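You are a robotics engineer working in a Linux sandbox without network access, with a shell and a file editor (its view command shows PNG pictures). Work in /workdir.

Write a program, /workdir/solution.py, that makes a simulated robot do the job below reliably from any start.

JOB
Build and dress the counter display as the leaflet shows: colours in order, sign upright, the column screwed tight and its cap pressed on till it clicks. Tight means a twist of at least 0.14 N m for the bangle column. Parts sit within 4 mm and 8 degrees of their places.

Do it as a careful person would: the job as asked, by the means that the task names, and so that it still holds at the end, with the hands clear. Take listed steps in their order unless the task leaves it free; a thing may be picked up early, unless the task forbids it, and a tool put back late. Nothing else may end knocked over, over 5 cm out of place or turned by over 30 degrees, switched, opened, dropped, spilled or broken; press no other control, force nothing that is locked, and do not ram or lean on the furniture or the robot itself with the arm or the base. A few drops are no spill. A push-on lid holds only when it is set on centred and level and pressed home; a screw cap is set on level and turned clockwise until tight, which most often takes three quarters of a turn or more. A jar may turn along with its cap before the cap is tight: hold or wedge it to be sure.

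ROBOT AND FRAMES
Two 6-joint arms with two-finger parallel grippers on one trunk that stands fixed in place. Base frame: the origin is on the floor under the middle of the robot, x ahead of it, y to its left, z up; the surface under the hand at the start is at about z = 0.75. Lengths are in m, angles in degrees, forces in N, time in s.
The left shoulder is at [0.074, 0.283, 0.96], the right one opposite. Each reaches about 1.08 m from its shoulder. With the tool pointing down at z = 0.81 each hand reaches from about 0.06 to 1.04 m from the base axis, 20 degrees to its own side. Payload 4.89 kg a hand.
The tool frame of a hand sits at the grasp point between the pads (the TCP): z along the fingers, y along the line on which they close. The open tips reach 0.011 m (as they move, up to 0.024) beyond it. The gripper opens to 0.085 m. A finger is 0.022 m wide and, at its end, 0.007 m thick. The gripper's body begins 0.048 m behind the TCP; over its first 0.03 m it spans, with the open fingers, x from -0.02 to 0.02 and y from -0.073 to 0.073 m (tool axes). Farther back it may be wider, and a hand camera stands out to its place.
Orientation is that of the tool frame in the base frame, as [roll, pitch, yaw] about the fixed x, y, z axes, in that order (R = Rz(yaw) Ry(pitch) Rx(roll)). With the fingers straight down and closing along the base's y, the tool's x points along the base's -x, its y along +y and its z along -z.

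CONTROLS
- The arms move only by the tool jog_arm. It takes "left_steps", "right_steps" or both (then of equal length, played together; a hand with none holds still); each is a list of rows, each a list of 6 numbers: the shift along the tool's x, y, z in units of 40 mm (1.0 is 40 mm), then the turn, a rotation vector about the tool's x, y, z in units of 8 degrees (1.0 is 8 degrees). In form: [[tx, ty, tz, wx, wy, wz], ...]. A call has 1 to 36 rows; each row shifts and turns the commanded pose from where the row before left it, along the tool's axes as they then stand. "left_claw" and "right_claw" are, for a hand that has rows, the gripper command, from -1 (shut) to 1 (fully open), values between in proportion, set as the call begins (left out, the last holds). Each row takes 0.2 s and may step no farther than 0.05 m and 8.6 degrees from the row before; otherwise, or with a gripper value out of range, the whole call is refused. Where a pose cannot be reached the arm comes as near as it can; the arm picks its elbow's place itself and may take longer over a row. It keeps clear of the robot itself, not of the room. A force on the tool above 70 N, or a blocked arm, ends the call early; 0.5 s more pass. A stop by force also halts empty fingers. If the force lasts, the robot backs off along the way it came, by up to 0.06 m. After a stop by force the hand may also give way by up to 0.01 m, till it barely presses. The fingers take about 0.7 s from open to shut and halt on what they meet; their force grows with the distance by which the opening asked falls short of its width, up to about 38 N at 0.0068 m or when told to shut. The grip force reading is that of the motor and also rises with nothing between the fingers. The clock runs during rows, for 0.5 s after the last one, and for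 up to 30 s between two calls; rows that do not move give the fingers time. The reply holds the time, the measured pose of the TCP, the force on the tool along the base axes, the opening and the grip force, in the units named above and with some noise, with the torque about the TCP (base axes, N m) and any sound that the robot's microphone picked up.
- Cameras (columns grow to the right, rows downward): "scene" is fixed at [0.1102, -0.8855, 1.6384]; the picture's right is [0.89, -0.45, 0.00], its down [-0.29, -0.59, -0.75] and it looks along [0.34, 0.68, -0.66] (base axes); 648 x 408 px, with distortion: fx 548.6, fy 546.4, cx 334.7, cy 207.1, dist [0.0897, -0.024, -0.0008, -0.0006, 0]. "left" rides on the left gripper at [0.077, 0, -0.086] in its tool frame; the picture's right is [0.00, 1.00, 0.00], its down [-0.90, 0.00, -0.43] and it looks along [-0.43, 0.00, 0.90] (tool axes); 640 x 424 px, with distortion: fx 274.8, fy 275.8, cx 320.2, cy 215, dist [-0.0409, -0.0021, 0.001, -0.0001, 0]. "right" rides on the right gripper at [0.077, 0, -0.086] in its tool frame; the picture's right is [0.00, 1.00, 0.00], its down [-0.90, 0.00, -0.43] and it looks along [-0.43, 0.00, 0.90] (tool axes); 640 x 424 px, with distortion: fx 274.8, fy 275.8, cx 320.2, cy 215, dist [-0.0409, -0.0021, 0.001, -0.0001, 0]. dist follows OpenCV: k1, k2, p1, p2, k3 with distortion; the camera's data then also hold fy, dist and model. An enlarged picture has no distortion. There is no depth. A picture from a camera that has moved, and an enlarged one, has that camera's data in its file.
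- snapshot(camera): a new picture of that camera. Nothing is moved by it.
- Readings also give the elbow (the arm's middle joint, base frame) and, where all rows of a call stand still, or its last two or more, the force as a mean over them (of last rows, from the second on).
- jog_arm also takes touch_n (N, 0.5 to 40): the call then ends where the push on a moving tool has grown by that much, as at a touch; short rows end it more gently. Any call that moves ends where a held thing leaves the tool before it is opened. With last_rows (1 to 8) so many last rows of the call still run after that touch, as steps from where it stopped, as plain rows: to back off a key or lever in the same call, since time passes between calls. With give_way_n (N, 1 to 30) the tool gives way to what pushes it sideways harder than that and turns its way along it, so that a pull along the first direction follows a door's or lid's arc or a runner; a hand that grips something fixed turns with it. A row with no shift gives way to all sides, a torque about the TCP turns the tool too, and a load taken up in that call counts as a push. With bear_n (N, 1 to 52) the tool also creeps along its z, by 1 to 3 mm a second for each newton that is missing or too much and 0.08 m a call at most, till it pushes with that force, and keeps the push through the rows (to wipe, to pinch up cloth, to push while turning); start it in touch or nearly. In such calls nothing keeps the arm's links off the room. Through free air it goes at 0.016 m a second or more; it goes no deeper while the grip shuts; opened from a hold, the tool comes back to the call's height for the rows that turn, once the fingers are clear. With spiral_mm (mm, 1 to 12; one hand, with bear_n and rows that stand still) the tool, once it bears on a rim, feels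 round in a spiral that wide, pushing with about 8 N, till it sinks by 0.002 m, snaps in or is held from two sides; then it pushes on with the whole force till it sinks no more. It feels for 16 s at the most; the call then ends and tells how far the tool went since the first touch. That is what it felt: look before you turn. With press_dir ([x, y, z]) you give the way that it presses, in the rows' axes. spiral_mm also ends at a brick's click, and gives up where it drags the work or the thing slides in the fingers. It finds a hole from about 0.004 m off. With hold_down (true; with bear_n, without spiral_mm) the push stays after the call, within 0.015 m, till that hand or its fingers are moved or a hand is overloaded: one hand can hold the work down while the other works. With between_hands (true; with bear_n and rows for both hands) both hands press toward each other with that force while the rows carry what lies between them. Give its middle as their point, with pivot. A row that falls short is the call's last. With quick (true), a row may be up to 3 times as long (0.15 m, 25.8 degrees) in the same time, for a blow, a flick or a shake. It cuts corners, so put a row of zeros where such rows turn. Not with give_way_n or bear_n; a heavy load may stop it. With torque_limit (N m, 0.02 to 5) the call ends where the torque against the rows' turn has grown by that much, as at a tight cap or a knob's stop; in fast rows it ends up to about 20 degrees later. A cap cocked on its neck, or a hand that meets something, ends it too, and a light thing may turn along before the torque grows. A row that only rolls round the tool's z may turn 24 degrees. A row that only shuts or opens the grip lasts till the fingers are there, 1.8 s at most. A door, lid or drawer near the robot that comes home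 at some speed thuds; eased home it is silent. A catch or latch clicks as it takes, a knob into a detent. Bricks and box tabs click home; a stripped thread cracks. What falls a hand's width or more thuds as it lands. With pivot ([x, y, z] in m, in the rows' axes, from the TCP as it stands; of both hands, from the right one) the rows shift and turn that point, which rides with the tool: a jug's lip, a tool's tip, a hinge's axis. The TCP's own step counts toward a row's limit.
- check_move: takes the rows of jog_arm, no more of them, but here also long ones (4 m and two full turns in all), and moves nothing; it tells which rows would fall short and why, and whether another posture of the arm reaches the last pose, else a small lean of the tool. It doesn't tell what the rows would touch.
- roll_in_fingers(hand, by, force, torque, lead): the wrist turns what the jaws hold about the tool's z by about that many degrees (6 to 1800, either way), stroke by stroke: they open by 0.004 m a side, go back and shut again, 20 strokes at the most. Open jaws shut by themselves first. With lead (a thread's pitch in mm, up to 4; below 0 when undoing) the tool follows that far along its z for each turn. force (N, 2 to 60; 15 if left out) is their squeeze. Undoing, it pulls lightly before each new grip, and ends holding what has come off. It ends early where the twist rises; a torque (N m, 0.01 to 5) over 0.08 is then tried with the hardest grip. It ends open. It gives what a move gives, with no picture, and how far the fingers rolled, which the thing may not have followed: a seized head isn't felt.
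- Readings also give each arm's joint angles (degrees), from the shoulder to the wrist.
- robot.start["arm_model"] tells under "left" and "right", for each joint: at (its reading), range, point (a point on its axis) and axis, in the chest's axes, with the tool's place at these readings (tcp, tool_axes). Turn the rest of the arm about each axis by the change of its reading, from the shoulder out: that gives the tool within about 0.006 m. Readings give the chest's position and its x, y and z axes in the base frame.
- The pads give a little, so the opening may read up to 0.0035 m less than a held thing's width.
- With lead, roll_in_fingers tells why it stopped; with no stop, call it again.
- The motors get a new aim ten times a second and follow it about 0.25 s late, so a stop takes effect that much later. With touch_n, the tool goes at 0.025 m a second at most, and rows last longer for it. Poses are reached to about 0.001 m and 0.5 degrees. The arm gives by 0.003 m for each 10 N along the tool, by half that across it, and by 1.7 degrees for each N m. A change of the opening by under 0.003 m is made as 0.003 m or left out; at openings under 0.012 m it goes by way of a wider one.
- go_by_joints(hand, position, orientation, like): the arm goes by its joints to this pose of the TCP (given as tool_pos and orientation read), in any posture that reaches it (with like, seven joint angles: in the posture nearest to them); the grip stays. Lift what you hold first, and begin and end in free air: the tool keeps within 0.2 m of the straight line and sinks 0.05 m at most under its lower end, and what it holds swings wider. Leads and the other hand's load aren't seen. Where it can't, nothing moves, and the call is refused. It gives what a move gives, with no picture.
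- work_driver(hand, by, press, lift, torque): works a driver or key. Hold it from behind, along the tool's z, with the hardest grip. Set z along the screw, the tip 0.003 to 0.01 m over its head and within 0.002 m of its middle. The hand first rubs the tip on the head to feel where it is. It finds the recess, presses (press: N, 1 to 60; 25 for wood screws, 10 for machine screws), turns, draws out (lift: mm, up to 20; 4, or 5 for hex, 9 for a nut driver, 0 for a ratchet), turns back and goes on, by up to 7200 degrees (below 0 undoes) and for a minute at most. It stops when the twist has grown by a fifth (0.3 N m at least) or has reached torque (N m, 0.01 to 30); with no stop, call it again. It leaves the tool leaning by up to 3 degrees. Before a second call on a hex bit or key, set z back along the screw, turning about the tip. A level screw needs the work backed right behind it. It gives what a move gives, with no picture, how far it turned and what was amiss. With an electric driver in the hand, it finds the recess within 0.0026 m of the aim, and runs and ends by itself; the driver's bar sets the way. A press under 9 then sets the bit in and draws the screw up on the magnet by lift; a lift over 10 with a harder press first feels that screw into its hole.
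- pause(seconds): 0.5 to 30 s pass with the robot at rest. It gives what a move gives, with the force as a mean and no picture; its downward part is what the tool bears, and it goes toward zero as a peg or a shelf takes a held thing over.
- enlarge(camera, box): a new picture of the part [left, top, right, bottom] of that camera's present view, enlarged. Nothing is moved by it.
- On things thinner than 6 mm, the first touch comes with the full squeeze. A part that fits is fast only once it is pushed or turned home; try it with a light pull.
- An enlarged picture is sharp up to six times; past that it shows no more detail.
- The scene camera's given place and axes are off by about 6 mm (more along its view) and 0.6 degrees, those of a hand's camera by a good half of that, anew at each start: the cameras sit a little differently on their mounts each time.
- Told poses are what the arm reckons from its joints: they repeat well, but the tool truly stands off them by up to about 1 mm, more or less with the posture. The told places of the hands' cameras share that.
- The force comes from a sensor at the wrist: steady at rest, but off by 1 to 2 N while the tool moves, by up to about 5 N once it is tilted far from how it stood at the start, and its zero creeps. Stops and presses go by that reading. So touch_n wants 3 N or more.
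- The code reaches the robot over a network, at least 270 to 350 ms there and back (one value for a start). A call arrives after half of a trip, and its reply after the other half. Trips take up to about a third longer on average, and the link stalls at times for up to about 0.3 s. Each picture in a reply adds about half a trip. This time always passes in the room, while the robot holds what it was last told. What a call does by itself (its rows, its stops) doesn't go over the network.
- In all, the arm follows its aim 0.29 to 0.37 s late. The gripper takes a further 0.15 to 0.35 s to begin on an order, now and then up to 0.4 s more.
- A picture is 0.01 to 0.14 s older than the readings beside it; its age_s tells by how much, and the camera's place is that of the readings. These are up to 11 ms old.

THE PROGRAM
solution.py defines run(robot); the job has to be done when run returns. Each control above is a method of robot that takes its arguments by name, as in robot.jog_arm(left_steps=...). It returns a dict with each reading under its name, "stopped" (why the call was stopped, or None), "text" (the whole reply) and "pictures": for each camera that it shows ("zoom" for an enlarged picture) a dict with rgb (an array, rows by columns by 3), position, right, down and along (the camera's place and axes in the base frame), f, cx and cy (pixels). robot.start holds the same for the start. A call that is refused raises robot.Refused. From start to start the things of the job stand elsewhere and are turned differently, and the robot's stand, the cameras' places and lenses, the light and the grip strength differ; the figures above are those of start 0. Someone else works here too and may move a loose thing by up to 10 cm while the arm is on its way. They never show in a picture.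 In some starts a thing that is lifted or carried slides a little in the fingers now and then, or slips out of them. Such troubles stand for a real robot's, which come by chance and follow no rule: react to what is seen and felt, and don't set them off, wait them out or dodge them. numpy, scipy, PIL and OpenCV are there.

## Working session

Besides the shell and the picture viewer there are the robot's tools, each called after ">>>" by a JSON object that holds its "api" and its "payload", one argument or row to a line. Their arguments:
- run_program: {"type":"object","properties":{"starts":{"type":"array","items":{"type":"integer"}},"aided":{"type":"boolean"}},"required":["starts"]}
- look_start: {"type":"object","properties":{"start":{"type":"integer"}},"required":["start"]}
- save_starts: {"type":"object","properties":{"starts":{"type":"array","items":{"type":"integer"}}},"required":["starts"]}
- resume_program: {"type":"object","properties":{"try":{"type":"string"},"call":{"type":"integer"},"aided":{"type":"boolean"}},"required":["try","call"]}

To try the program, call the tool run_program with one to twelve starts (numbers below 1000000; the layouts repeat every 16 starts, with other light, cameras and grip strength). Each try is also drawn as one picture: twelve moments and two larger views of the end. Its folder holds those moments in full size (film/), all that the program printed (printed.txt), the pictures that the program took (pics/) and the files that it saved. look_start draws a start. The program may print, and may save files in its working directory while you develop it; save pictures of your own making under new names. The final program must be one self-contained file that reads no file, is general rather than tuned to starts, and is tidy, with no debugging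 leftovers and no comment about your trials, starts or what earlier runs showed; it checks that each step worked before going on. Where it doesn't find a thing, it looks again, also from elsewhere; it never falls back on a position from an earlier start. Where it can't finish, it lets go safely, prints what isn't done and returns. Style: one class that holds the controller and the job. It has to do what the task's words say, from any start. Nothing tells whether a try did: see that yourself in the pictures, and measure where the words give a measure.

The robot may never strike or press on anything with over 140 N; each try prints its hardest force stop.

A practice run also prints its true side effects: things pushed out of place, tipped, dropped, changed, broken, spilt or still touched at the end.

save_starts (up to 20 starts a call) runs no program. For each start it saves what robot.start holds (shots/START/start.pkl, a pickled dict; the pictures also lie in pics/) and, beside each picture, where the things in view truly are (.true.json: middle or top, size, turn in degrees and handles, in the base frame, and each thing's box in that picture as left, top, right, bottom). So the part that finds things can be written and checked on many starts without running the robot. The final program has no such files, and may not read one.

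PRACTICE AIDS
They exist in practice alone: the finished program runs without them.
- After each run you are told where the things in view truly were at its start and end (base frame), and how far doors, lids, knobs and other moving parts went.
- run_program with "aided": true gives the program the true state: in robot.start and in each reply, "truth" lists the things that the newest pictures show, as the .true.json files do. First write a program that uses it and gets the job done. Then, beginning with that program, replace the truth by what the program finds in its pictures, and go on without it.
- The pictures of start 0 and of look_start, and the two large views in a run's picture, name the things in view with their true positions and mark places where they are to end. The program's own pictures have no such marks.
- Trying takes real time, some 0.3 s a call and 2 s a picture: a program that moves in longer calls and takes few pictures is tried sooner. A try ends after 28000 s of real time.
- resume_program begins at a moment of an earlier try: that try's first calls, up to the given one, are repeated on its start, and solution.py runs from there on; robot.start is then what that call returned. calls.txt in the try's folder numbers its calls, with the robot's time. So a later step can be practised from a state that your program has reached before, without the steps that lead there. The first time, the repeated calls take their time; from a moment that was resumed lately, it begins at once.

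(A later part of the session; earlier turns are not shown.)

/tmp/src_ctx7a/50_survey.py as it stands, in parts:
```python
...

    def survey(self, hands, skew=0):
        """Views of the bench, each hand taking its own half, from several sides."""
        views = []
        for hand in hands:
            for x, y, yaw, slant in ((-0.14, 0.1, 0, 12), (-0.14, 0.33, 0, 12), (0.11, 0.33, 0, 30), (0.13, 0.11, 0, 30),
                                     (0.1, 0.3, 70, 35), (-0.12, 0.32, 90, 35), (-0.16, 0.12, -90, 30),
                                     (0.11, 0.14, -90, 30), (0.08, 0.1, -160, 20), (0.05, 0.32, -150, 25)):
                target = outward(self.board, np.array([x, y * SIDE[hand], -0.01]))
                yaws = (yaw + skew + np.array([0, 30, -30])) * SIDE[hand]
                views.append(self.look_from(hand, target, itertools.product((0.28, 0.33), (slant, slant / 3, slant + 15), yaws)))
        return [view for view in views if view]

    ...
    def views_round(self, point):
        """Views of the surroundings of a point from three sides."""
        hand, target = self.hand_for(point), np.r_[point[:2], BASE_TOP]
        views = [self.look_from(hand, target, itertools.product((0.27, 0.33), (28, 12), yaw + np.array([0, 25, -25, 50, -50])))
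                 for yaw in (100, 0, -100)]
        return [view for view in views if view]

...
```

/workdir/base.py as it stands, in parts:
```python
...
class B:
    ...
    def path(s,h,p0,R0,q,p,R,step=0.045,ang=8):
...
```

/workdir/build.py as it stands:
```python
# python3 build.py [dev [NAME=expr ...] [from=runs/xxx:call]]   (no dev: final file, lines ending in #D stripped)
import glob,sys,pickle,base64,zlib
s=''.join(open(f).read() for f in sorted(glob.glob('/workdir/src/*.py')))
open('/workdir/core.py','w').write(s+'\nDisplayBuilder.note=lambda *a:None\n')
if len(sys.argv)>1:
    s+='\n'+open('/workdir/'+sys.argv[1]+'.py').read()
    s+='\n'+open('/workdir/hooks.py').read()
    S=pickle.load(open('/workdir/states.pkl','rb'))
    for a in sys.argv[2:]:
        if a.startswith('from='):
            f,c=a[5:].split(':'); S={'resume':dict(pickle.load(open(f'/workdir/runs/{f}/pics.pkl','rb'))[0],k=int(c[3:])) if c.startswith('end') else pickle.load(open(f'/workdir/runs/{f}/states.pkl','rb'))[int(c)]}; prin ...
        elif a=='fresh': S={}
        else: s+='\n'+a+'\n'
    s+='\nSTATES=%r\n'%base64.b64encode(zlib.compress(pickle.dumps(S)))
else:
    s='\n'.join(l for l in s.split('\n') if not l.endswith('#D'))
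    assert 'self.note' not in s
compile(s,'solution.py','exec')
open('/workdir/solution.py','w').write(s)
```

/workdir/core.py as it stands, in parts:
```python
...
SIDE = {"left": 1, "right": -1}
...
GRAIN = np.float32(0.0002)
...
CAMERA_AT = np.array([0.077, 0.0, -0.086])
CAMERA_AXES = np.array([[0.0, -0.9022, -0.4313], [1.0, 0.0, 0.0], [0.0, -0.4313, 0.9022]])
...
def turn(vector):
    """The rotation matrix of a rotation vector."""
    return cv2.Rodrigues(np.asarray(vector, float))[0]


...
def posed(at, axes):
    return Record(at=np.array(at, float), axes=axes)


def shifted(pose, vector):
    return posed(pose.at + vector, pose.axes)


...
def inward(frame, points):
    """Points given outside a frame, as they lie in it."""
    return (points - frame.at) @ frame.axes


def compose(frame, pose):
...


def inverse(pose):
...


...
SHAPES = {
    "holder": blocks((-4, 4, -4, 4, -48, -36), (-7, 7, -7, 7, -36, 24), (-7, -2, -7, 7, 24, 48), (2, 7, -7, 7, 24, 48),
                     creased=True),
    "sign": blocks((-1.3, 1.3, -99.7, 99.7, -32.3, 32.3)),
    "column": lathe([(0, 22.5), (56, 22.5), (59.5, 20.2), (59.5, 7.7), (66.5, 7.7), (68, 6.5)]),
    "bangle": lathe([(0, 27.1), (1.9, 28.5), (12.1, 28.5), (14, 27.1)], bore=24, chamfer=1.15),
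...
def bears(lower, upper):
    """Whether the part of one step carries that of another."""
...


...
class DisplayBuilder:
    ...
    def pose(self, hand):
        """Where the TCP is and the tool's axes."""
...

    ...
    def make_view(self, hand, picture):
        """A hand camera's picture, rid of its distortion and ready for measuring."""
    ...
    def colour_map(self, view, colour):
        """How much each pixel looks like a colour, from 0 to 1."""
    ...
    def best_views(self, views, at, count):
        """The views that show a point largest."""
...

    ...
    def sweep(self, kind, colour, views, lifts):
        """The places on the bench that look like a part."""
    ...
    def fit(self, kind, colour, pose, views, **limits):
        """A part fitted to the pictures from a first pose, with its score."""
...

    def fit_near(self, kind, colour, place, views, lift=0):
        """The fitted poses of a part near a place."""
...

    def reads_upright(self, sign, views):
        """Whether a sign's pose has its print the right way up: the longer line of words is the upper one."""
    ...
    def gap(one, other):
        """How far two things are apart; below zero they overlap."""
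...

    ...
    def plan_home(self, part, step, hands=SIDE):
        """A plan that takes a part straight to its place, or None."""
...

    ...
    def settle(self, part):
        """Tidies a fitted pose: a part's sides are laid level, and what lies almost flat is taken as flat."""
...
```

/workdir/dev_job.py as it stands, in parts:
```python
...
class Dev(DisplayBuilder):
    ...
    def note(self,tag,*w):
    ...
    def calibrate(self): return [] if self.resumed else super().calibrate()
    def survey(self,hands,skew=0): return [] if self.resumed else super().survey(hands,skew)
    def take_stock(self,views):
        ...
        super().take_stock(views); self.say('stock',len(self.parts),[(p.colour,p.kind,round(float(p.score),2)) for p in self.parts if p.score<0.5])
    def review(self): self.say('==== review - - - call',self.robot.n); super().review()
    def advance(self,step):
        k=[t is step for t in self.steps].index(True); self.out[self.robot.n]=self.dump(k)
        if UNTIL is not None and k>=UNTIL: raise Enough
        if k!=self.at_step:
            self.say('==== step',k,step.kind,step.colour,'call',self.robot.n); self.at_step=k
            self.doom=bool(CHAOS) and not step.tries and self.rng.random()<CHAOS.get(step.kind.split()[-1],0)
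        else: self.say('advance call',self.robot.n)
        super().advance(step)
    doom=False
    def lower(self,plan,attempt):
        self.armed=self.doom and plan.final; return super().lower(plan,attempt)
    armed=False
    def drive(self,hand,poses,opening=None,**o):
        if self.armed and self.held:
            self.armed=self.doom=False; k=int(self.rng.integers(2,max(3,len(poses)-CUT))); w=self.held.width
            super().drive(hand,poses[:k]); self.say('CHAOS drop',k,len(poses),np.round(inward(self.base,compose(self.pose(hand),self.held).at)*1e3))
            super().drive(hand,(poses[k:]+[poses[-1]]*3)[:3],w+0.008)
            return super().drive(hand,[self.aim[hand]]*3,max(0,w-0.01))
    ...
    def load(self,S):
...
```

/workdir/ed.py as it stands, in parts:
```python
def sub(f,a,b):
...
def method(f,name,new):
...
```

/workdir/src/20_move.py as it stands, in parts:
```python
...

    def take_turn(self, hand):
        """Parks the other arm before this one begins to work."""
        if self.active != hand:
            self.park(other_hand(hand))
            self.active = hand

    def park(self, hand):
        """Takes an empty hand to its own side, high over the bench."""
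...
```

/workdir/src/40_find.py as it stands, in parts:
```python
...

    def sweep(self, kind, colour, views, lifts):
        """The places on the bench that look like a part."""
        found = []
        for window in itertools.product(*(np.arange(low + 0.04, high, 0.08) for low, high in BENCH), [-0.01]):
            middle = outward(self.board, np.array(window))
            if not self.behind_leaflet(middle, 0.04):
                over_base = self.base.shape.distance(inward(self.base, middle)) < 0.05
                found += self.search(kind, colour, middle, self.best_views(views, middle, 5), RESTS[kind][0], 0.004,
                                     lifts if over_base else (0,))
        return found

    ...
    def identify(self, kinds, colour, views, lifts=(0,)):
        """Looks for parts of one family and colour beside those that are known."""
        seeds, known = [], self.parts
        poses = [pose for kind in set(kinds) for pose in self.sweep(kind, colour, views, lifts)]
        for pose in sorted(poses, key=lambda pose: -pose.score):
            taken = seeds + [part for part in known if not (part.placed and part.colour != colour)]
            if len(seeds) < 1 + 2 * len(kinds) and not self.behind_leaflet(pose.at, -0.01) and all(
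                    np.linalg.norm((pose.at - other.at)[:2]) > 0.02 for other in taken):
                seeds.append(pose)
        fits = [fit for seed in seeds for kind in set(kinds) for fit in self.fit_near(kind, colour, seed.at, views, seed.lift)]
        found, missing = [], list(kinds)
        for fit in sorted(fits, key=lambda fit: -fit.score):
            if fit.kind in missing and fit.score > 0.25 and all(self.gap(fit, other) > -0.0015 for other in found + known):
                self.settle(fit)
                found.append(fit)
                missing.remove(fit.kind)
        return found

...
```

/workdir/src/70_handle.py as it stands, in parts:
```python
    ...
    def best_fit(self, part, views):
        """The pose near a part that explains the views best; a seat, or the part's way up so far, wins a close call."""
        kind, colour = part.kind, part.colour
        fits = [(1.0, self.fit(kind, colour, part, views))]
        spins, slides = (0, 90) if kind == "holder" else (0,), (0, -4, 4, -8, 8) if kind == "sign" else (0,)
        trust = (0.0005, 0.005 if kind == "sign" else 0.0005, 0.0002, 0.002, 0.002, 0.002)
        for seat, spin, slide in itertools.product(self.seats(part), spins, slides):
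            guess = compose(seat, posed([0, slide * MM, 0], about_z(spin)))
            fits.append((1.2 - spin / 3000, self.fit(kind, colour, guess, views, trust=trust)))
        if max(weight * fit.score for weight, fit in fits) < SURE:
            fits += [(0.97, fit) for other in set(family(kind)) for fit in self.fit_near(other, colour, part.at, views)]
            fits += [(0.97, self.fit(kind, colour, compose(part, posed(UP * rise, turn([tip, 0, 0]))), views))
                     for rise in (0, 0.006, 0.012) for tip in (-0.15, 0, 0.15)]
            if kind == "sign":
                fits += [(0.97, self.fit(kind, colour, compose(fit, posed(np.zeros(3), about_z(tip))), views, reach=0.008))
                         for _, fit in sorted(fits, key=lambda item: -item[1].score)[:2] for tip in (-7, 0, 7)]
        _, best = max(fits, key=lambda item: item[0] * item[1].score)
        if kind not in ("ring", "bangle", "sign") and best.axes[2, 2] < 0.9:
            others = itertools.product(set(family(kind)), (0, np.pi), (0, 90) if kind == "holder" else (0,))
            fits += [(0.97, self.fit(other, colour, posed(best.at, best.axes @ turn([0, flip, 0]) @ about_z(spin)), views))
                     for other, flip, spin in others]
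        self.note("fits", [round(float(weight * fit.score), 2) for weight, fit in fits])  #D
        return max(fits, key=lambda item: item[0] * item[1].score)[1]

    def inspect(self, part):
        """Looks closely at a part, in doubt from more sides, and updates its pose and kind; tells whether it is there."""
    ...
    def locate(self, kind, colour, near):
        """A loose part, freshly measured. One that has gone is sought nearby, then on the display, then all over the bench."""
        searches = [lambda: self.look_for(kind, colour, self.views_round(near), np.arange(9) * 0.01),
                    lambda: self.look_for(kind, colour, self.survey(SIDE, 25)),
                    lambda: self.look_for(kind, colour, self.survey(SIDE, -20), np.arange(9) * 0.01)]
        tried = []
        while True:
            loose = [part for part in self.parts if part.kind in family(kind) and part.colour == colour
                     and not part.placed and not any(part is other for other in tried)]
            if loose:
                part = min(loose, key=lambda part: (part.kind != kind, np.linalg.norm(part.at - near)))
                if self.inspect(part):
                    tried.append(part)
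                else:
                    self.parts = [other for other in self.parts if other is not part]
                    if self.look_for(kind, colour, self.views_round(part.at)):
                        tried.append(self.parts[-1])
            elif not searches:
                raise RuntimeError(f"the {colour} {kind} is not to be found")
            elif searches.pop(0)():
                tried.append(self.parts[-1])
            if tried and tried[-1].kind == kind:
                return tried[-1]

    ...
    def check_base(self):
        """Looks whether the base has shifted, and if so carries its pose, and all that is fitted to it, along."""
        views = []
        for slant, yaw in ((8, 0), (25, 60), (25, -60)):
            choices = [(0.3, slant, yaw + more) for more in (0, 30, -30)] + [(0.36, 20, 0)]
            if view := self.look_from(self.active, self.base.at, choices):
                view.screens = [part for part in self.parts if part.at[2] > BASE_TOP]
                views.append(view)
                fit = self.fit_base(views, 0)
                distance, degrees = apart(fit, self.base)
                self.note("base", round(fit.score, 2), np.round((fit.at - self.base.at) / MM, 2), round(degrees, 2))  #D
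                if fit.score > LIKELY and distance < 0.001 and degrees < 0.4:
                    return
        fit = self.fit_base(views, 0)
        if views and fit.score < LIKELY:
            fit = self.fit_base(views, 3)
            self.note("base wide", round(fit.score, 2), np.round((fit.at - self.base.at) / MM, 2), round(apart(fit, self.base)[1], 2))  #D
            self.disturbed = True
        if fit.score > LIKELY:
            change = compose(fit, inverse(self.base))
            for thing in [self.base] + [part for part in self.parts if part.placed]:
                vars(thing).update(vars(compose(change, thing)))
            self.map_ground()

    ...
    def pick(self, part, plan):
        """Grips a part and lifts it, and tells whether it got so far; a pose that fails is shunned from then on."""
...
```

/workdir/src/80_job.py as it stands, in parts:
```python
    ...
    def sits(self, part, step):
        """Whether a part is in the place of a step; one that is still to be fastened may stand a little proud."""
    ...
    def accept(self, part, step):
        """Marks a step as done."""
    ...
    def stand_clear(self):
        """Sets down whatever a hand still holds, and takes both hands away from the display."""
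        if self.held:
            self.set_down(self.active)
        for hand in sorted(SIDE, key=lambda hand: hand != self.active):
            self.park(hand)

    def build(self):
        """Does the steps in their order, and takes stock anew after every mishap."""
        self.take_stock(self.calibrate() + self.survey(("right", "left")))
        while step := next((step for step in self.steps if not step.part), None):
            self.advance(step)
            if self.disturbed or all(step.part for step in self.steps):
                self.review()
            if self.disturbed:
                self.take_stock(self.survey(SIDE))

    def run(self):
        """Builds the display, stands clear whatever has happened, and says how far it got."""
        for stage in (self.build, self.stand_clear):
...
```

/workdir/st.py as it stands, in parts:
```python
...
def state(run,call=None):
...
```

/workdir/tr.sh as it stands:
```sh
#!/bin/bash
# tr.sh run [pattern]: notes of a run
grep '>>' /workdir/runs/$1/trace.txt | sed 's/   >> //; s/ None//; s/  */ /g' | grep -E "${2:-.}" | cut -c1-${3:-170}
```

```bash
cd /workdir; ./tr.sh 032_start46 . 200 | sed -n '30,90p'; ls runs/032_start46 runs/032_start46/pics | head -30; cat pv.py st.py off.py
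```

```text
fits [0.6, 0.67, 0.47]
inspect holder gold s0.56 tilt0.1 moved[ 0.15 0.24 -0.05] err[ 0.52 0.75 -0.66] t0
off [0.6 0.8 0. ] 0.1
==== step 2 sign wine call 120
fits [0.76, 0.84, 0.26, 0.33, 0.47, 0.47]
inspect sign wine s0.70 tilt0.0 moved[ 0.6 -0.06 -0.62] err[ 0.7 0.26 -0.32] t0
ink 0.689
off [-194.3 -37.1 -81.5] 0.0
plan ('right', True, 0, 0.0, 0.5, 9, 12, 0.0)
last sign wine s0.60 tilt0.0 moved[-0.72 -0.14 0. ] err[-0.02 0.12 0.3 ] t0
CHAOS drop 10 16 [-10. 27. 152.]
lost
truth sign ([0.575, -0.017, 0.814], 16, -90.0) at 142
base 0.71 [-0.17 -0.82 0. ] 0.06
==== review - - - call 142
fits [0.16, 0.08, 0.05, 0.08, 0.16, 0.08, 0.1, 0.16, 0.09, 0.14, 0.17, 0.11]
fits [0.18, 0.18, 0.14, 0.24, 0.25, 0.16, 0.14, 0.18, 0.11, 0.15, 0.3, 0.22, 0.14, 0.24, 0.15]
inspect holder gold s0.31 tilt2.1 moved[1.65 0.7 0.53] err[ 0.54 0.69 -0.18] t2
off [1.6 0.7 0.5] 2.1
fits [0.13, 0.12, 0.08, 0.09, 0.06, 0.11, 0.08, 0.13, 0.07, 0.13, 0.17, 0.12, 0.13, 0.16, 0.14]
fits [0.34, 0.27, 0.21, 0.32, 0.23, 0.31, 0.16, 0.33, 0.23, 0.19, 0.32, 0.21, 0.16, 0.25, 0.23]
inspect holder gold s0.34 tilt3.2 moved[ 0.95 -0.33 0.39] err[-0.82 -0.34 -0.32] t2
off [ 1. -0.3 0.7] 0.0
stock 18 [('gold', 'holder', 0.34), ('gold', 'holder', 0.31), ('teal', 'bangle', 0.45), ('orange', 'ring', 0.5)]
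advance call 200
FAIL the wine sign is not to be found
runs/032_start46:
calls.txt
film
film.png
pics
pics.pkl
printed.txt
solution.py
states.pkl
trace.txt

runs/032_start46/pics:
000_left.json
000_left.png
000_right.json
000_right.png
000_scene.json
000_scene.png
003_right.json
003_right.png
008_left.json
008_left.png
010_left.json
010_left.png
013_left.json
013_left.png
016_left.json
016_left.png
018_left.json
018_left.png
# python3 pv.py run idx... : overlays of noted fits
from off import *
import sys
def loadp(run):
    S,P=pickle.load(open(f'/workdir/runs/{run}/pics.pkl','rb'))
    d=DisplayBuilder.__new__(DisplayBuilder); vars(d).update({k:v for k,v in S.items() if k not in('k','n')}); d.held=None
    d.leaflet.shape=SHAPES['leaflet']; d.base.shape=SHAPES['base']; d.board.shape=SHAPES['board']; d.map_ground(); d.parts=[]; out=[]
    for n,tag,fit,prior,hand,png,lens,told,op,t,others in P:
        rgb=cv2.imdecode(png,1)[...,::-1]; d.pose=lambda h:shifted(told,d.offset[h]); d.readings[hand+'_opening']=op
        v=d.make_view(hand,dict(rgb=rgb,f=lens[0,0],fy=lens[1,1],cx=lens[0,2],cy=lens[1,2]))
        fit.shape=SHAPES[fit.kind]
        for o in others: o.shape=SHAPES[o.kind]
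        v.screens=[o for o in others+[d.base,d.board] if o.shape.distance(inward(o,np.linspace(fit.at,v.at,20))).min()<max(fit.shape.size)/2+0.01]
        out.append(NS(n=n,tag=tag,fit=fit,prior=prior,view=v,truth=t,others=others))
    return d,out
if __name__=='__main__':
    d,P=loadp(sys.argv[1]); sel=sys.argv[2:]; I=[]
    for p in P:
        if not sel or str(p.n) in sel or p.tag in sel or p.fit.kind.split()[0] in sel:
            i=draw(d,p.view,[p.fit]); i=cv2.resize(i,(640,424)); cv2.putText(i,f'{p.n} {p.tag} {p.fit.score:.2f}',(5,22),0,.7,(255,255,0),2); I.append(i)
    mont(I,'v/a.png',3 if len(I)<=9 else 4,1 if len(I)<=6 else .75)
from off import *
import sys
def state(run,call=None):
    S=pickle.load(open(f'/workdir/runs/{run}/pics.pkl','rb'))[0] if call is None else pickle.load(open(f'/workdir/runs/{run}/states.pkl','rb'))[call]
    d=DisplayBuilder.__new__(DisplayBuilder); d.held=None; d.clicked=d.disturbed=False; d.shunned=[]
    vars(d).update({k:v for k,v in S.items() if k not in('k','n','s','done')}); d.steps=leaflet_steps()
    for t,i in zip(d.steps,S.get('done',[])): t.part=None if i is None else d.parts[i]
    d.leaflet.shape=SHAPES['leaflet']; d.base.shape=SHAPES['base']; d.board.shape=SHAPES['board']
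    for p in d.parts: p.shape=SHAPES[p.kind]
    d.map_ground(); return d
def show(d,kind=None):
    for p in d.parts:
        if not p.placed and (kind is None or kind in p.kind): print(p.kind,p.colour,np.round(inward(d.base,p.at)*1e3),np.round(p.axes[:,2],2),np.round(p.axes[:,0],2),round(getattr(p,'score',0),2))
import pickle,glob,time,numpy as np,cv2
from types import SimpleNamespace as NS
from core import *
from mont import mont
np.set_printoptions(precision=4,suppress=True,linewidth=160)
def load(s,cal=2):
    B0,st,L=pickle.load(open(glob.glob(f'/workdir/runs/00[78]_start{s}/log.pkl')[0],'rb'))
    d=DisplayBuilder(NS(start=st)); V=[]; T={}
    if cal==2: d.mount,d.offset,d.base=pickle.load(open('/workdir/cal.pkl','rb'))[s]
    for tag,h,r,last in L:
        d.readings.update(last); v=d.make_view(h,r['pictures'][h]); v.tag=tag; v.last=last; V.append(v)
        for t in r['truth']: T[(t['name'],tuple(t['centre']))]=t
    d.B0=B0
    if cal==1:
        d.base=next(b for b in map(d.match_base,V) if b); d.ok=d.solve_mounts(V)
    if cal:
        d.base.shape=SHAPES['base']; d.board=NS(at=d.base.at.copy(),axes=d.base.axes.copy(),shape=SHAPES['board']); d.map_ground()
        d.balance_colours(V); d.fits=[]
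    return d,V,list(T.values())
def draw(d,v,fits,z=1,img=None):
    i=cv2.resize(np.ascontiguousarray(v.rgb[...,::-1]).astype(np.uint8),None,fx=z,fy=z,interpolation=cv2.INTER_CUBIC) if img is None else img
    for f in fits:
        for u in d.outline(v,f.shape,f.at,f.axes).pixels: cv2.circle(i,tuple(np.round(((u+0.5)*z-0.5)*8).astype(int)),6,(0,0,255) if getattr(f,'c',0)==0 else (0,255,0),-1,cv2.LINE_AA,3)
    return i
def crop(d,v,f,size=320,mm=110):
    u,dep=d.project(v,f.at); half=mm*1e-3*v.lens[0,0]/dep/2; z=size/2/half
    M=np.array([[z,0,size/2-z*u[0]],[0,z,size/2-z*u[1]]]); i=cv2.warpAffine(np.ascontiguousarray(v.rgb[...,::-1]).astype(np.uint8),M,(size,size),flags=cv2.INTER_CUBIC)
    for p in d.outline(v,f.shape,f.at,f.axes).pixels: cv2.circle(i,tuple(np.round((M@[*p,1])*8).astype(int)),7,(0,0,255),-1,cv2.LINE_AA,3)
    return i
def load2(s,pat='009'):
    st,L,T,(m,o,b,lf)=pickle.load(open(glob.glob(f'/workdir/runs/{pat}_start{s}/log.pkl')[0],'rb'))
    d=DisplayBuilder(NS(start=st)); d.mount,d.offset,d.base=m,o,b; d.base.shape=SHAPES['base']; d.board=NS(at=b.at,axes=b.axes,shape=SHAPES['board']); d.map_ground(); V=[]; d.fits=[]
    for k,a,p,last in L:
        d.readings.update(last); v=d.make_view(a['camera'],p); v.tag=k; v.last=last; V.append(v)
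    d.balance_colours(V[1:11]); d.leaflet=NS(at=lf[0],axes=lf[1],shape=SHAPES['leaflet']); d.aim={h:d.pose(h) for h in SIDE}
    return d,V,T
```

```bash
cd /workdir; ls runs/032_start46/pics | grep png | tr '\n' ' ' | cut -c1-1500; cat mont.py
```

```text
000_left.png 000_right.png 000_scene.png 003_right.png 008_left.png 010_left.png 013_left.png 016_left.png 018_left.png 022_right.png 025_right.png 027_right.png 030_right.png 032_right.png 035_right.png 037_right.png 040_right.png 042_right.png 045_right.png 047_right.png 050_right.png 052_right.png 055_right.png 058_right.png 064_left.png 067_left.png 069_left.png 072_left.png 074_left.png 077_left.png 080_left.png 082_left.png 085_left.png 087_left.png 090_zoom.png 092_zoom.png 096_zoom.png 103_left.png 104_zoom.png 113_left.png 116_zoom.png 118_zoom.png 120_zoom.png 123_zoom.png 126_zoom.png 134_left.png 135_zoom.png 144_left.png 146_zoom.png 148_zoom.png 151_zoom.png 153_zoom.png 155_zoom.png 160_zoom.png 174_right.png 176_zoom.png 178_zoom.png 180_zoom.png 182_zoom.png 185_zoom.png 187_zoom.png 189_zoom.png 192_zoom.png 195_left.png 197_left.png 199_left.png 202_left.png 204_left.png 206_left.png 208_left.png 210_left.png 212_left.png 215_left.png 218_right.png 220_right.png 222_right.png 224_right.png 226_right.png 228_right.png 231_right.png 233_right.png 235_right.png 237_right.png 241_right.png 243_right.png 245_right.png 249_left.png 251_left.png 253_left.png 255_left.png 257_left.png 259_left.png 261_left.png 263_left.png 266_left.png 268_left.png 271_right.png 273_right.png 275_right.png 277_right.png 280_right.png 282_right.png 285_right.png 287_right.png 289_right.png 291_right.png 294_left.png 297_left.png 299_left.png 301_left.png 303_left.png 305_left.png 30
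import sys, cv2, numpy as np
def mont(files, out, cols=2, scale=1.0, label=True):
    ims=[cv2.imread(f) if isinstance(f,str) else f for f in files]
    h=max(i.shape[0] for i in ims); w=max(i.shape[1] for i in ims)
    rows=(len(ims)+cols-1)//cols
    M=np.zeros((rows*h,cols*w,3),np.uint8)
    for k,i in enumerate(ims):
        r,c=divmod(k,cols); M[r*h:r*h+i.shape[0],c*w:c*w+i.shape[1]]=i
        if label and isinstance(files[k],str): cv2.putText(M,files[k][-34:],(c*w+3,r*h+14),0,0.45,(0,255,255),1)
    if scale!=1: M=cv2.resize(M,None,fx=scale,fy=scale,interpolation=cv2.INTER_CUBIC if scale>1 else cv2.INTER_AREA)
    cv2.imwrite(out,M)
if __name__=='__main__':
    mont(sys.argv[4:],sys.argv[1],int(sys.argv[2]),float(sys.argv[3]))
```

```bash
cd /workdir; P=runs/032_start46/pics; python3 mont.py v/a.png 3 0.8 $P/174_right.png $P/176_zoom.png $P/185_zoom.png $P/241_right.png $P/243_right.png $P/245_right.png
```

```text
(no output)
```

View /workdir/v/a.png

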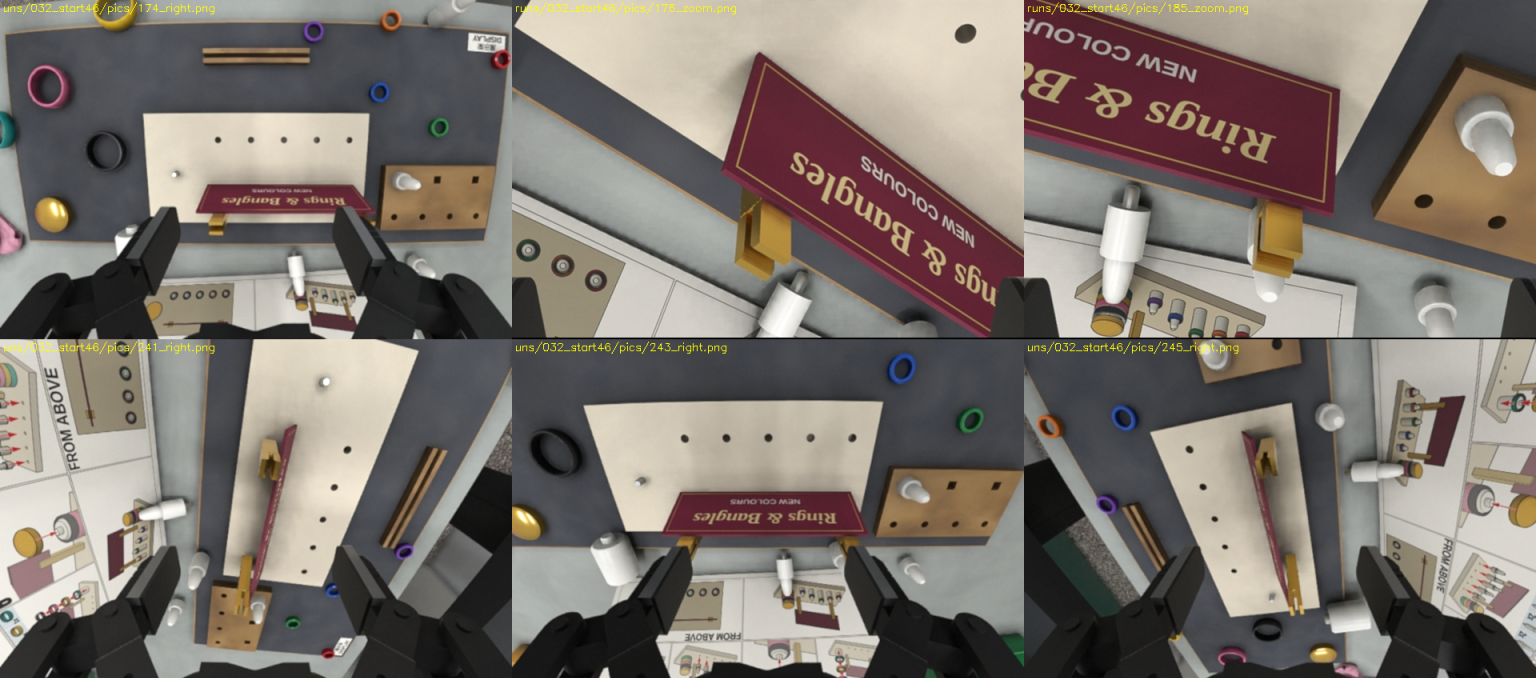

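```bash
cd /workdir; cat runs/032_start46/pics/243_right.json | head -c 900; echo; cat >> st.py <<'E'
import json
from PIL import Image
def rawviews(d,run,lo,hi):
    V=[]
    for f in sorted(glob.glob(f'/workdir/runs/{run}/pics/*.png')):
        n,h=f.split('/')[-1][:-4].split('_')
        if lo<=int(n)<=hi and h in SIDE:
            J=json.load(open(f[:-4]+'.json')); J['rgb']=np.asarray(Image.open(f).convert('RGB'))
            cam=posed(J['position'],np.array([J['right'],J['down'],J['along']]).T); told=compose(cam,inverse(posed(CAMERA_AT,CAMERA_AXES)))
            d.pose=lambda h:shifted(told,d.offset[h]); d.readings[h+'_opening']=0.085
            v=d.make_view(h,J); v.n=int(n); V.append(v); del d.pose
    return V
E
cat > t_lean.py <<'E'
from st import *
d=state('032_start46',200); V=rawviews(d,'032_start46',195,237); W=rawviews(d,'032_start46',241,245); print(len(V),len(W))
for views in (V,W):
    t=time.time(); poses=sorted(d.sweep('sign','wine',views,(0,)),key=lambda p:-p.score)
    for p in poses[:4]: print('seed',round(p.score,2),inward(d.base,p.at)*1e3,p.axes[:,0])
    for f in d.fit_near('sign','wine',poses[0].at,views): print(round(f.score,2),inward(d.base,f.at)*1e3,f.axes[:,0],[round(d.gap(f,o)*1e3,1) for o in d.parts if o.placed])
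    print(time.time()-t)
E
export OMP_NUM_THREADS=1 OPENBLAS_NUM_THREADS=1; python3 build.py dev_job >/dev/null; python3 t_lean.py
```

```text
{"position": [0.4632, -0.0144, 1.0205], "right": [-0.0015, 1.0, 0.0043], "down": [0.8857, -0.0007, 0.4644], "along": [0.4644, 0.0044, -0.8856], "f": 274.8, "cx": 320.2, "cy": 215.0, "fy": 275.8, "dist": [-0.0409, -0.0021, 0.001, -0.0001, 0], "model": "radial", "age_s": 0.045}
20 3
seed 0.15 [  86.0849 -520.0508  -29.9918] [-0. -0.  1.]
seed 0.14 [ 166.0764 -516.0508    1.0082] [0.9511 0.309  0.    ]
seed 0.14 [  70.0678 -511.9151  -29.9918] [ 0. -0.  1.]
seed 0.14 [  66.0508 -503.9236  -29.9918] [-0. -0.  1.]
0.13 [  88.2137 -519.179   -21.0822] [-0.12    0.1492 -0.9815] [np.float64(536.6), np.float64(382.8)]
0.12 [  84.9979 -516.4812  -14.4443] [ 0.3993 -0.2541 -0.8809] [np.float64(530.1), np.float64(376.0)]
0.07 [  88.666  -511.8734  -15.5143] [-0.3942  0.2191 -0.8925] [np.float64(522.1), np.float64(367.5)]
10.81847620010376
seed 0.32 [37.9321 32.0169 33.0082] [1. 0. 0.]
seed 0.27 [34.0848 40.0086 33.0082] [1. 0. 0.]
seed 0.26 [38.0763 44.017  33.0082] [-0.9945  0.1045  0.    ]
seed 0.24 [37.9491 24.0169 33.0082] [0.9945 0.1045 0.    ]
0.22 [34.7799 34.7026 36.5279] [ 0.9999 -0.0061  0.0156] [np.float64(1.1), np.float64(1.7)]
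0.16 [39.4566 32.2145 32.488 ] [ 0.9195 -0.0067 -0.3929] [np.float64(-5.5), np.float64(-5.3)]
0.12 [35.9775 27.7697 33.6305] [ 0.999   0.0454 -0.0039] [np.float64(4.8), np.float64(-2.2)]
4.711590051651001
```

```bash
cd /workdir; python3 -c "import cv2,scipy,numpy,sys;print(cv2.__version__,scipy.__version__,numpy.__version__,sys.version, hasattr(cv2,'approxPolyN'))"; cp -r src /tmp/src_ctx8a; cat ed.py
cat > t_lean.py <<'E'
from st import *
def corner_poses(self,views):
    half = SHAPES["sign"].extent
    corners = half * np.array([[0, 1, 1], [0, 1, -1], [0, -1, -1], [0, -1, 1]])
    poses = []
    for view in views:
        mask = cv2.morphologyEx(np.uint8(self.colour_map(view, "wine") * GRAIN > 0.5), cv2.MORPH_CLOSE, np.ones((3, 3)))
        patches = cv2.findContours(mask, cv2.RETR_EXTERNAL, cv2.CHAIN_APPROX_SIMPLE)[0]
        for hull in (cv2.convexHull(patch) for patch in patches if cv2.contourArea(patch) > 1500):
            quad = cv2.approxPolyDP(hull, 0.025 * cv2.arcLength(hull, True), True)
            for first in range(2 * (len(quad) == 4)):
                _, turns, places, errors = cv2.solvePnPGeneric(corners, np.roll(np.float64(quad), first, 0), view.lens, None, flags=cv2.SOLVEPNP_IPPE)
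                poses += [Record(**vars(compose(view, posed(at.ravel(), turn(vector)))),err=float(error[0]),n=view.n) for vector, at, error in zip(turns, places, errors) if error < 4]
    return poses
d=state('032_start46',200); V=rawviews(d,'032_start46',195,237); W=rawviews(d,'032_start46',241,245); print(len(V),len(W))
for views in (V,W):
    t=time.time()
    for p in corner_poses(d,views):
        f=d.fit('sign','wine',p,d.best_views(views,p.at,8),reach=0.008)
        print(p.n,round(p.err,1),inward(d.base,p.at)*1e3,p.axes[:,0],'->',round(f.score,2),inward(d.base,f.at)*1e3,f.axes[:,0],[round(float(d.gap(f,o))*1e3,1) for o in d.parts if o.placed])
    print(time.time()-t)
E
export OMP_NUM_THREADS=1 OPENBLAS_NUM_THREADS=1; python3 t_lean.py
```

```text
4.12.0 1.16.1 2.3.5 3.13.15 (main, Aug  5 2026, 12:25:43) [GCC 15.3.0] True
def sub(f,a,b):
    f='/workdir/'+f; s=open(f).read(); assert s.count(a)==1,(f,s.count(a),a); open(f,'w').write(s.replace(a,b))
def method(f,name,new):
    import re
    f='/workdir/'+f; s=open(f).read(); i=s.index(f'    def {name}(')
    m=re.search(r'\n\n    (def |@|# ---)|\n\n\n|\n*\Z',s[i:]); open(f,'w').write(s[:i]+new.strip('\n')+s[i+m.start():])
20 3
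208 2.1 [58.6905 33.2838  3.0287] [-0.8546 -0.2967  0.4262] -> 0.08 [55.8228 34.5064  6.0742] [-0.8771 -0.2807  0.39  ] [-1.6, 19.5]
231 2.2 [146.7062  90.4736 -95.5959] [-0.9218 -0.1808 -0.343 ] -> 0.03 [ 151.6216   71.914  -103.2275] [-0.9477 -0.042  -0.3163] [68.3, 96.5]
231 2.9 [149.7156  87.8602 -79.2472] [ 0.4573 -0.3397  0.8219] -> 0.0 [149.7156  87.8602 -79.2472] [ 0.4573 -0.3397  0.8219] [70.6, 83.2]
0.5323941707611084
243 0.6 [29.6147 32.7443 31.7126] [-0.9777 -0.0017  0.2104] -> 0.69 [29.5493 32.9781 32.0995] [-0.9604  0.0021  0.2786] [-1.9, -1.7]
245 0.5 [ 551.4701  -28.5569 -488.9449] [-0.8937  0.3217  0.3127] -> 0.0 [ 551.4701  -28.5569 -488.9449] [-0.8937  0.3217  0.3127] [686.7, 651.8]
245 1.2 [ 551.1498  -30.471  -486.9282] [0.0214 0.0288 0.9994] -> 0.0 [ 551.1498  -30.471  -486.9282] [0.0214 0.0288 0.9994] [679.4, 658.7]
0.10209536552429199
```

```bash
cd /workdir; cat > /tmp/e1.py <<'E'
import sys; sys.path.insert(0,'/workdir')
from ed import *
sub('src/40_find.py','''    def sweep(self, kind, colour, views, lifts):
        """The places on the bench that look like a part."""
        found = []
''','''    def sign_poses(self, views):
        """The likely poses of the sign, however it lies or leans, from the corners of its colour in single pictures."""
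        corners, found = SHAPES["sign"].extent * np.array([[0, 1, 1], [0, 1, -1], [0, -1, -1], [0, -1, 1]]), []
        for view in views:
            patches, _ = cv2.findContours(np.uint8(self.colour_map(view, "wine") * GRAIN > 0.5), cv2.RETR_EXTERNAL,
                                          cv2.CHAIN_APPROX_SIMPLE)
            for hull in (cv2.convexHull(patch) for patch in patches if cv2.contourArea(patch) > 1500):
                quad = np.float64(cv2.approxPolyDP(hull, 0.025 * cv2.arcLength(hull, True), True))
                for pixels in (quad, np.roll(quad, 1, 0)) if len(quad) == 4 else ():
                    _, *solutions = cv2.solvePnPGeneric(corners, pixels, view.lens, None, flags=cv2.SOLVEPNP_IPPE)
                    found += [compose(view, posed(at.ravel(), turn(vector))) for vector, at, miss in zip(*solutions) if miss < 4]
        return [self.fit("sign", "wine", pose, self.best_views(views, pose.at, 8), reach=0.008) for pose in found]

    def sweep(self, kind, colour, views, lifts):
        """The places on the bench that look like a part."""
        found = []
''')
sub('src/40_find.py','''        found, missing = [], list(kinds)
        for fit in sorted(fits, key=lambda fit: -fit.score):
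            if fit.kind in missing and fit.score > 0.25 and all(self.gap(fit, other) > -0.0015 for other in found + known):
''','''        found, missing = [], list(kinds)
        for fit in sorted(fits + (self.sign_poses(views) if "sign" in kinds else []), key=lambda fit: -fit.score):
            if fit.kind in missing and fit.score > 0.25 and (
                    fit.kind == "sign" or all(self.gap(fit, other) > -0.0015 for other in found + known)):
''')
sub('src/70_handle.py','''            if kind == "sign":
                fits += [(0.97, self.fit(kind, colour, compose(fit,''','''            if kind == "sign":
                fits += [(0.97, fit) for fit in self.sign_poses(views)]
                fits += [(0.97, self.fit(kind, colour, compose(fit,''')
E
python3 /tmp/e1.py; python3 build.py dev_job > /dev/null
cat > t_lean.py <<'E'
from st import *
d=state('032_start46',200); V=rawviews(d,'032_start46',195,237); W=rawviews(d,'032_start46',241,245); print(len(V),len(W))
for views in (V+W,):
    t=time.time()
    for f in d.identify(['sign'],'wine',views):
        print(round(f.score,2),inward(d.base,f.at)*1e3,f.axes)
        d.parts.append(f); p=d.plan_home(f,d.steps[2]); print(p and (p.hand,p.cost,p.pick.room,p.grip.at))
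    print(time.time()-t)
E
export OMP_NUM_THREADS=1 OPENBLAS_NUM_THREADS=1; python3 t_lean.py
```

```text
20 3
0.55 [29.6644 33.0155 31.9311] [[-0.9603  0.0022 -0.2791]
 [ 0.0014  1.      0.0035]
 [ 0.2791  0.003  -0.9602]]
None
18.4301540851593
```

```bash
cd /workdir; cat > t_lean.py <<'E'
from st import *
d=state('032_start46',200); W=rawviews(d,'032_start46',241,245)
f=max(d.sign_poses(W),key=lambda f:f.score); print(f.score,d.reads_upright(f,W))
if not d.reads_upright(f,W): f.axes=f.axes@turn([np.pi,0,0])
d.settle(f); print(f.axes)
d.parts.append(f); p=d.plan_home(f,d.steps[2]); print(p and (p.hand,p.cost,p.pick.room,p.grip.at))
E
export OMP_NUM_THREADS=1 OPENBLAS_NUM_THREADS=1; python3 t_lean.py
```

```text
0.6942432745034732 False
[[-0.9604 -0.0028  0.2787]
 [ 0.0021 -1.     -0.0032]
 [ 0.2786 -0.0026  0.9604]]
('right', np.float64(0.9657152897431274), np.float64(0.012), array([0.    , 0.    , 0.0041]))
```

```bash
cd /workdir; cat > /tmp/e2.py <<'E'
import sys; sys.path.insert(0,'/workdir')
from ed import *
method('src/80_job.py','review','''
    def review(self):
        """Looks again at the parts that sit loosely on top, and takes back the step of any that has left its place.

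        One on which a fallen part leans is left as it is.
        """
        for step in reversed(self.steps):
            if not step.part or step.kind in ("column", "bangle", "cap"):
                continue
            covered = any(other.part and bears(step, other) for other in self.steps)
            if not covered and all(other.placed or self.gap(step.part, other) > 0.005 for other in self.parts):
                part, step.part = step.part, None
                if self.inspect(part) and part.kind == step.kind and self.sits(part, step):
                    self.accept(part, step)
                else:
                    self.note("undone", step.kind, step.colour)  #D
                    part.placed, self.disturbed = False, True
''')
method('src/80_job.py','build','''
    def build(self):
        """Does the steps in their order; after every mishap it takes stock anew and reviews what is done."""
        self.take_stock(self.calibrate() + self.survey())
        while step := next((step for step in self.steps if not step.part), None):
            self.advance(step)
            if all(step.part for step in self.steps):
                self.review()
            while self.disturbed:
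                self.take_stock(self.views_round(self.base.at) + self.survey())
                self.review()
''')
sub('src/80_job.py','''        for hand in sorted(SIDE, key=lambda hand: hand != self.active):
            self.park(hand)''','''        for hand in self.hands():
            self.park(hand)''')
sub('src/20_move.py','''    def take_turn(self, hand):''','''    def hands(self):
        """Both hands, the one at work first."""
        return sorted(SIDE, key=lambda hand: hand != self.active)

    def take_turn(self, hand):''')
sub('src/50_survey.py','def survey(self, hands, skew=0):','def survey(self, skew=0):')
sub('src/50_survey.py','''        views = []
        for hand in hands:
''','''        views = []
        for hand in self.hands():
''')
sub('src/70_handle.py','self.survey(SIDE, 25)','self.survey(25)')
sub('src/70_handle.py','self.survey(SIDE, -20)','self.survey(-20)')
sub('dev_job.py','def survey(self,hands,skew=0): return [] if self.resumed else super().survey(hands,skew)','def survey(self,skew=0): return [] if self.resumed else super().survey(skew)')
E
python3 /tmp/e2.py; python3 build.py dev_job fresh VERBOSE=False 'CHAOS=dict(sign=1,cap=0.6,post=.3,ring=.3,bangle=.25,holder=.3,column=.5)'
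```

```text
(no output)
```

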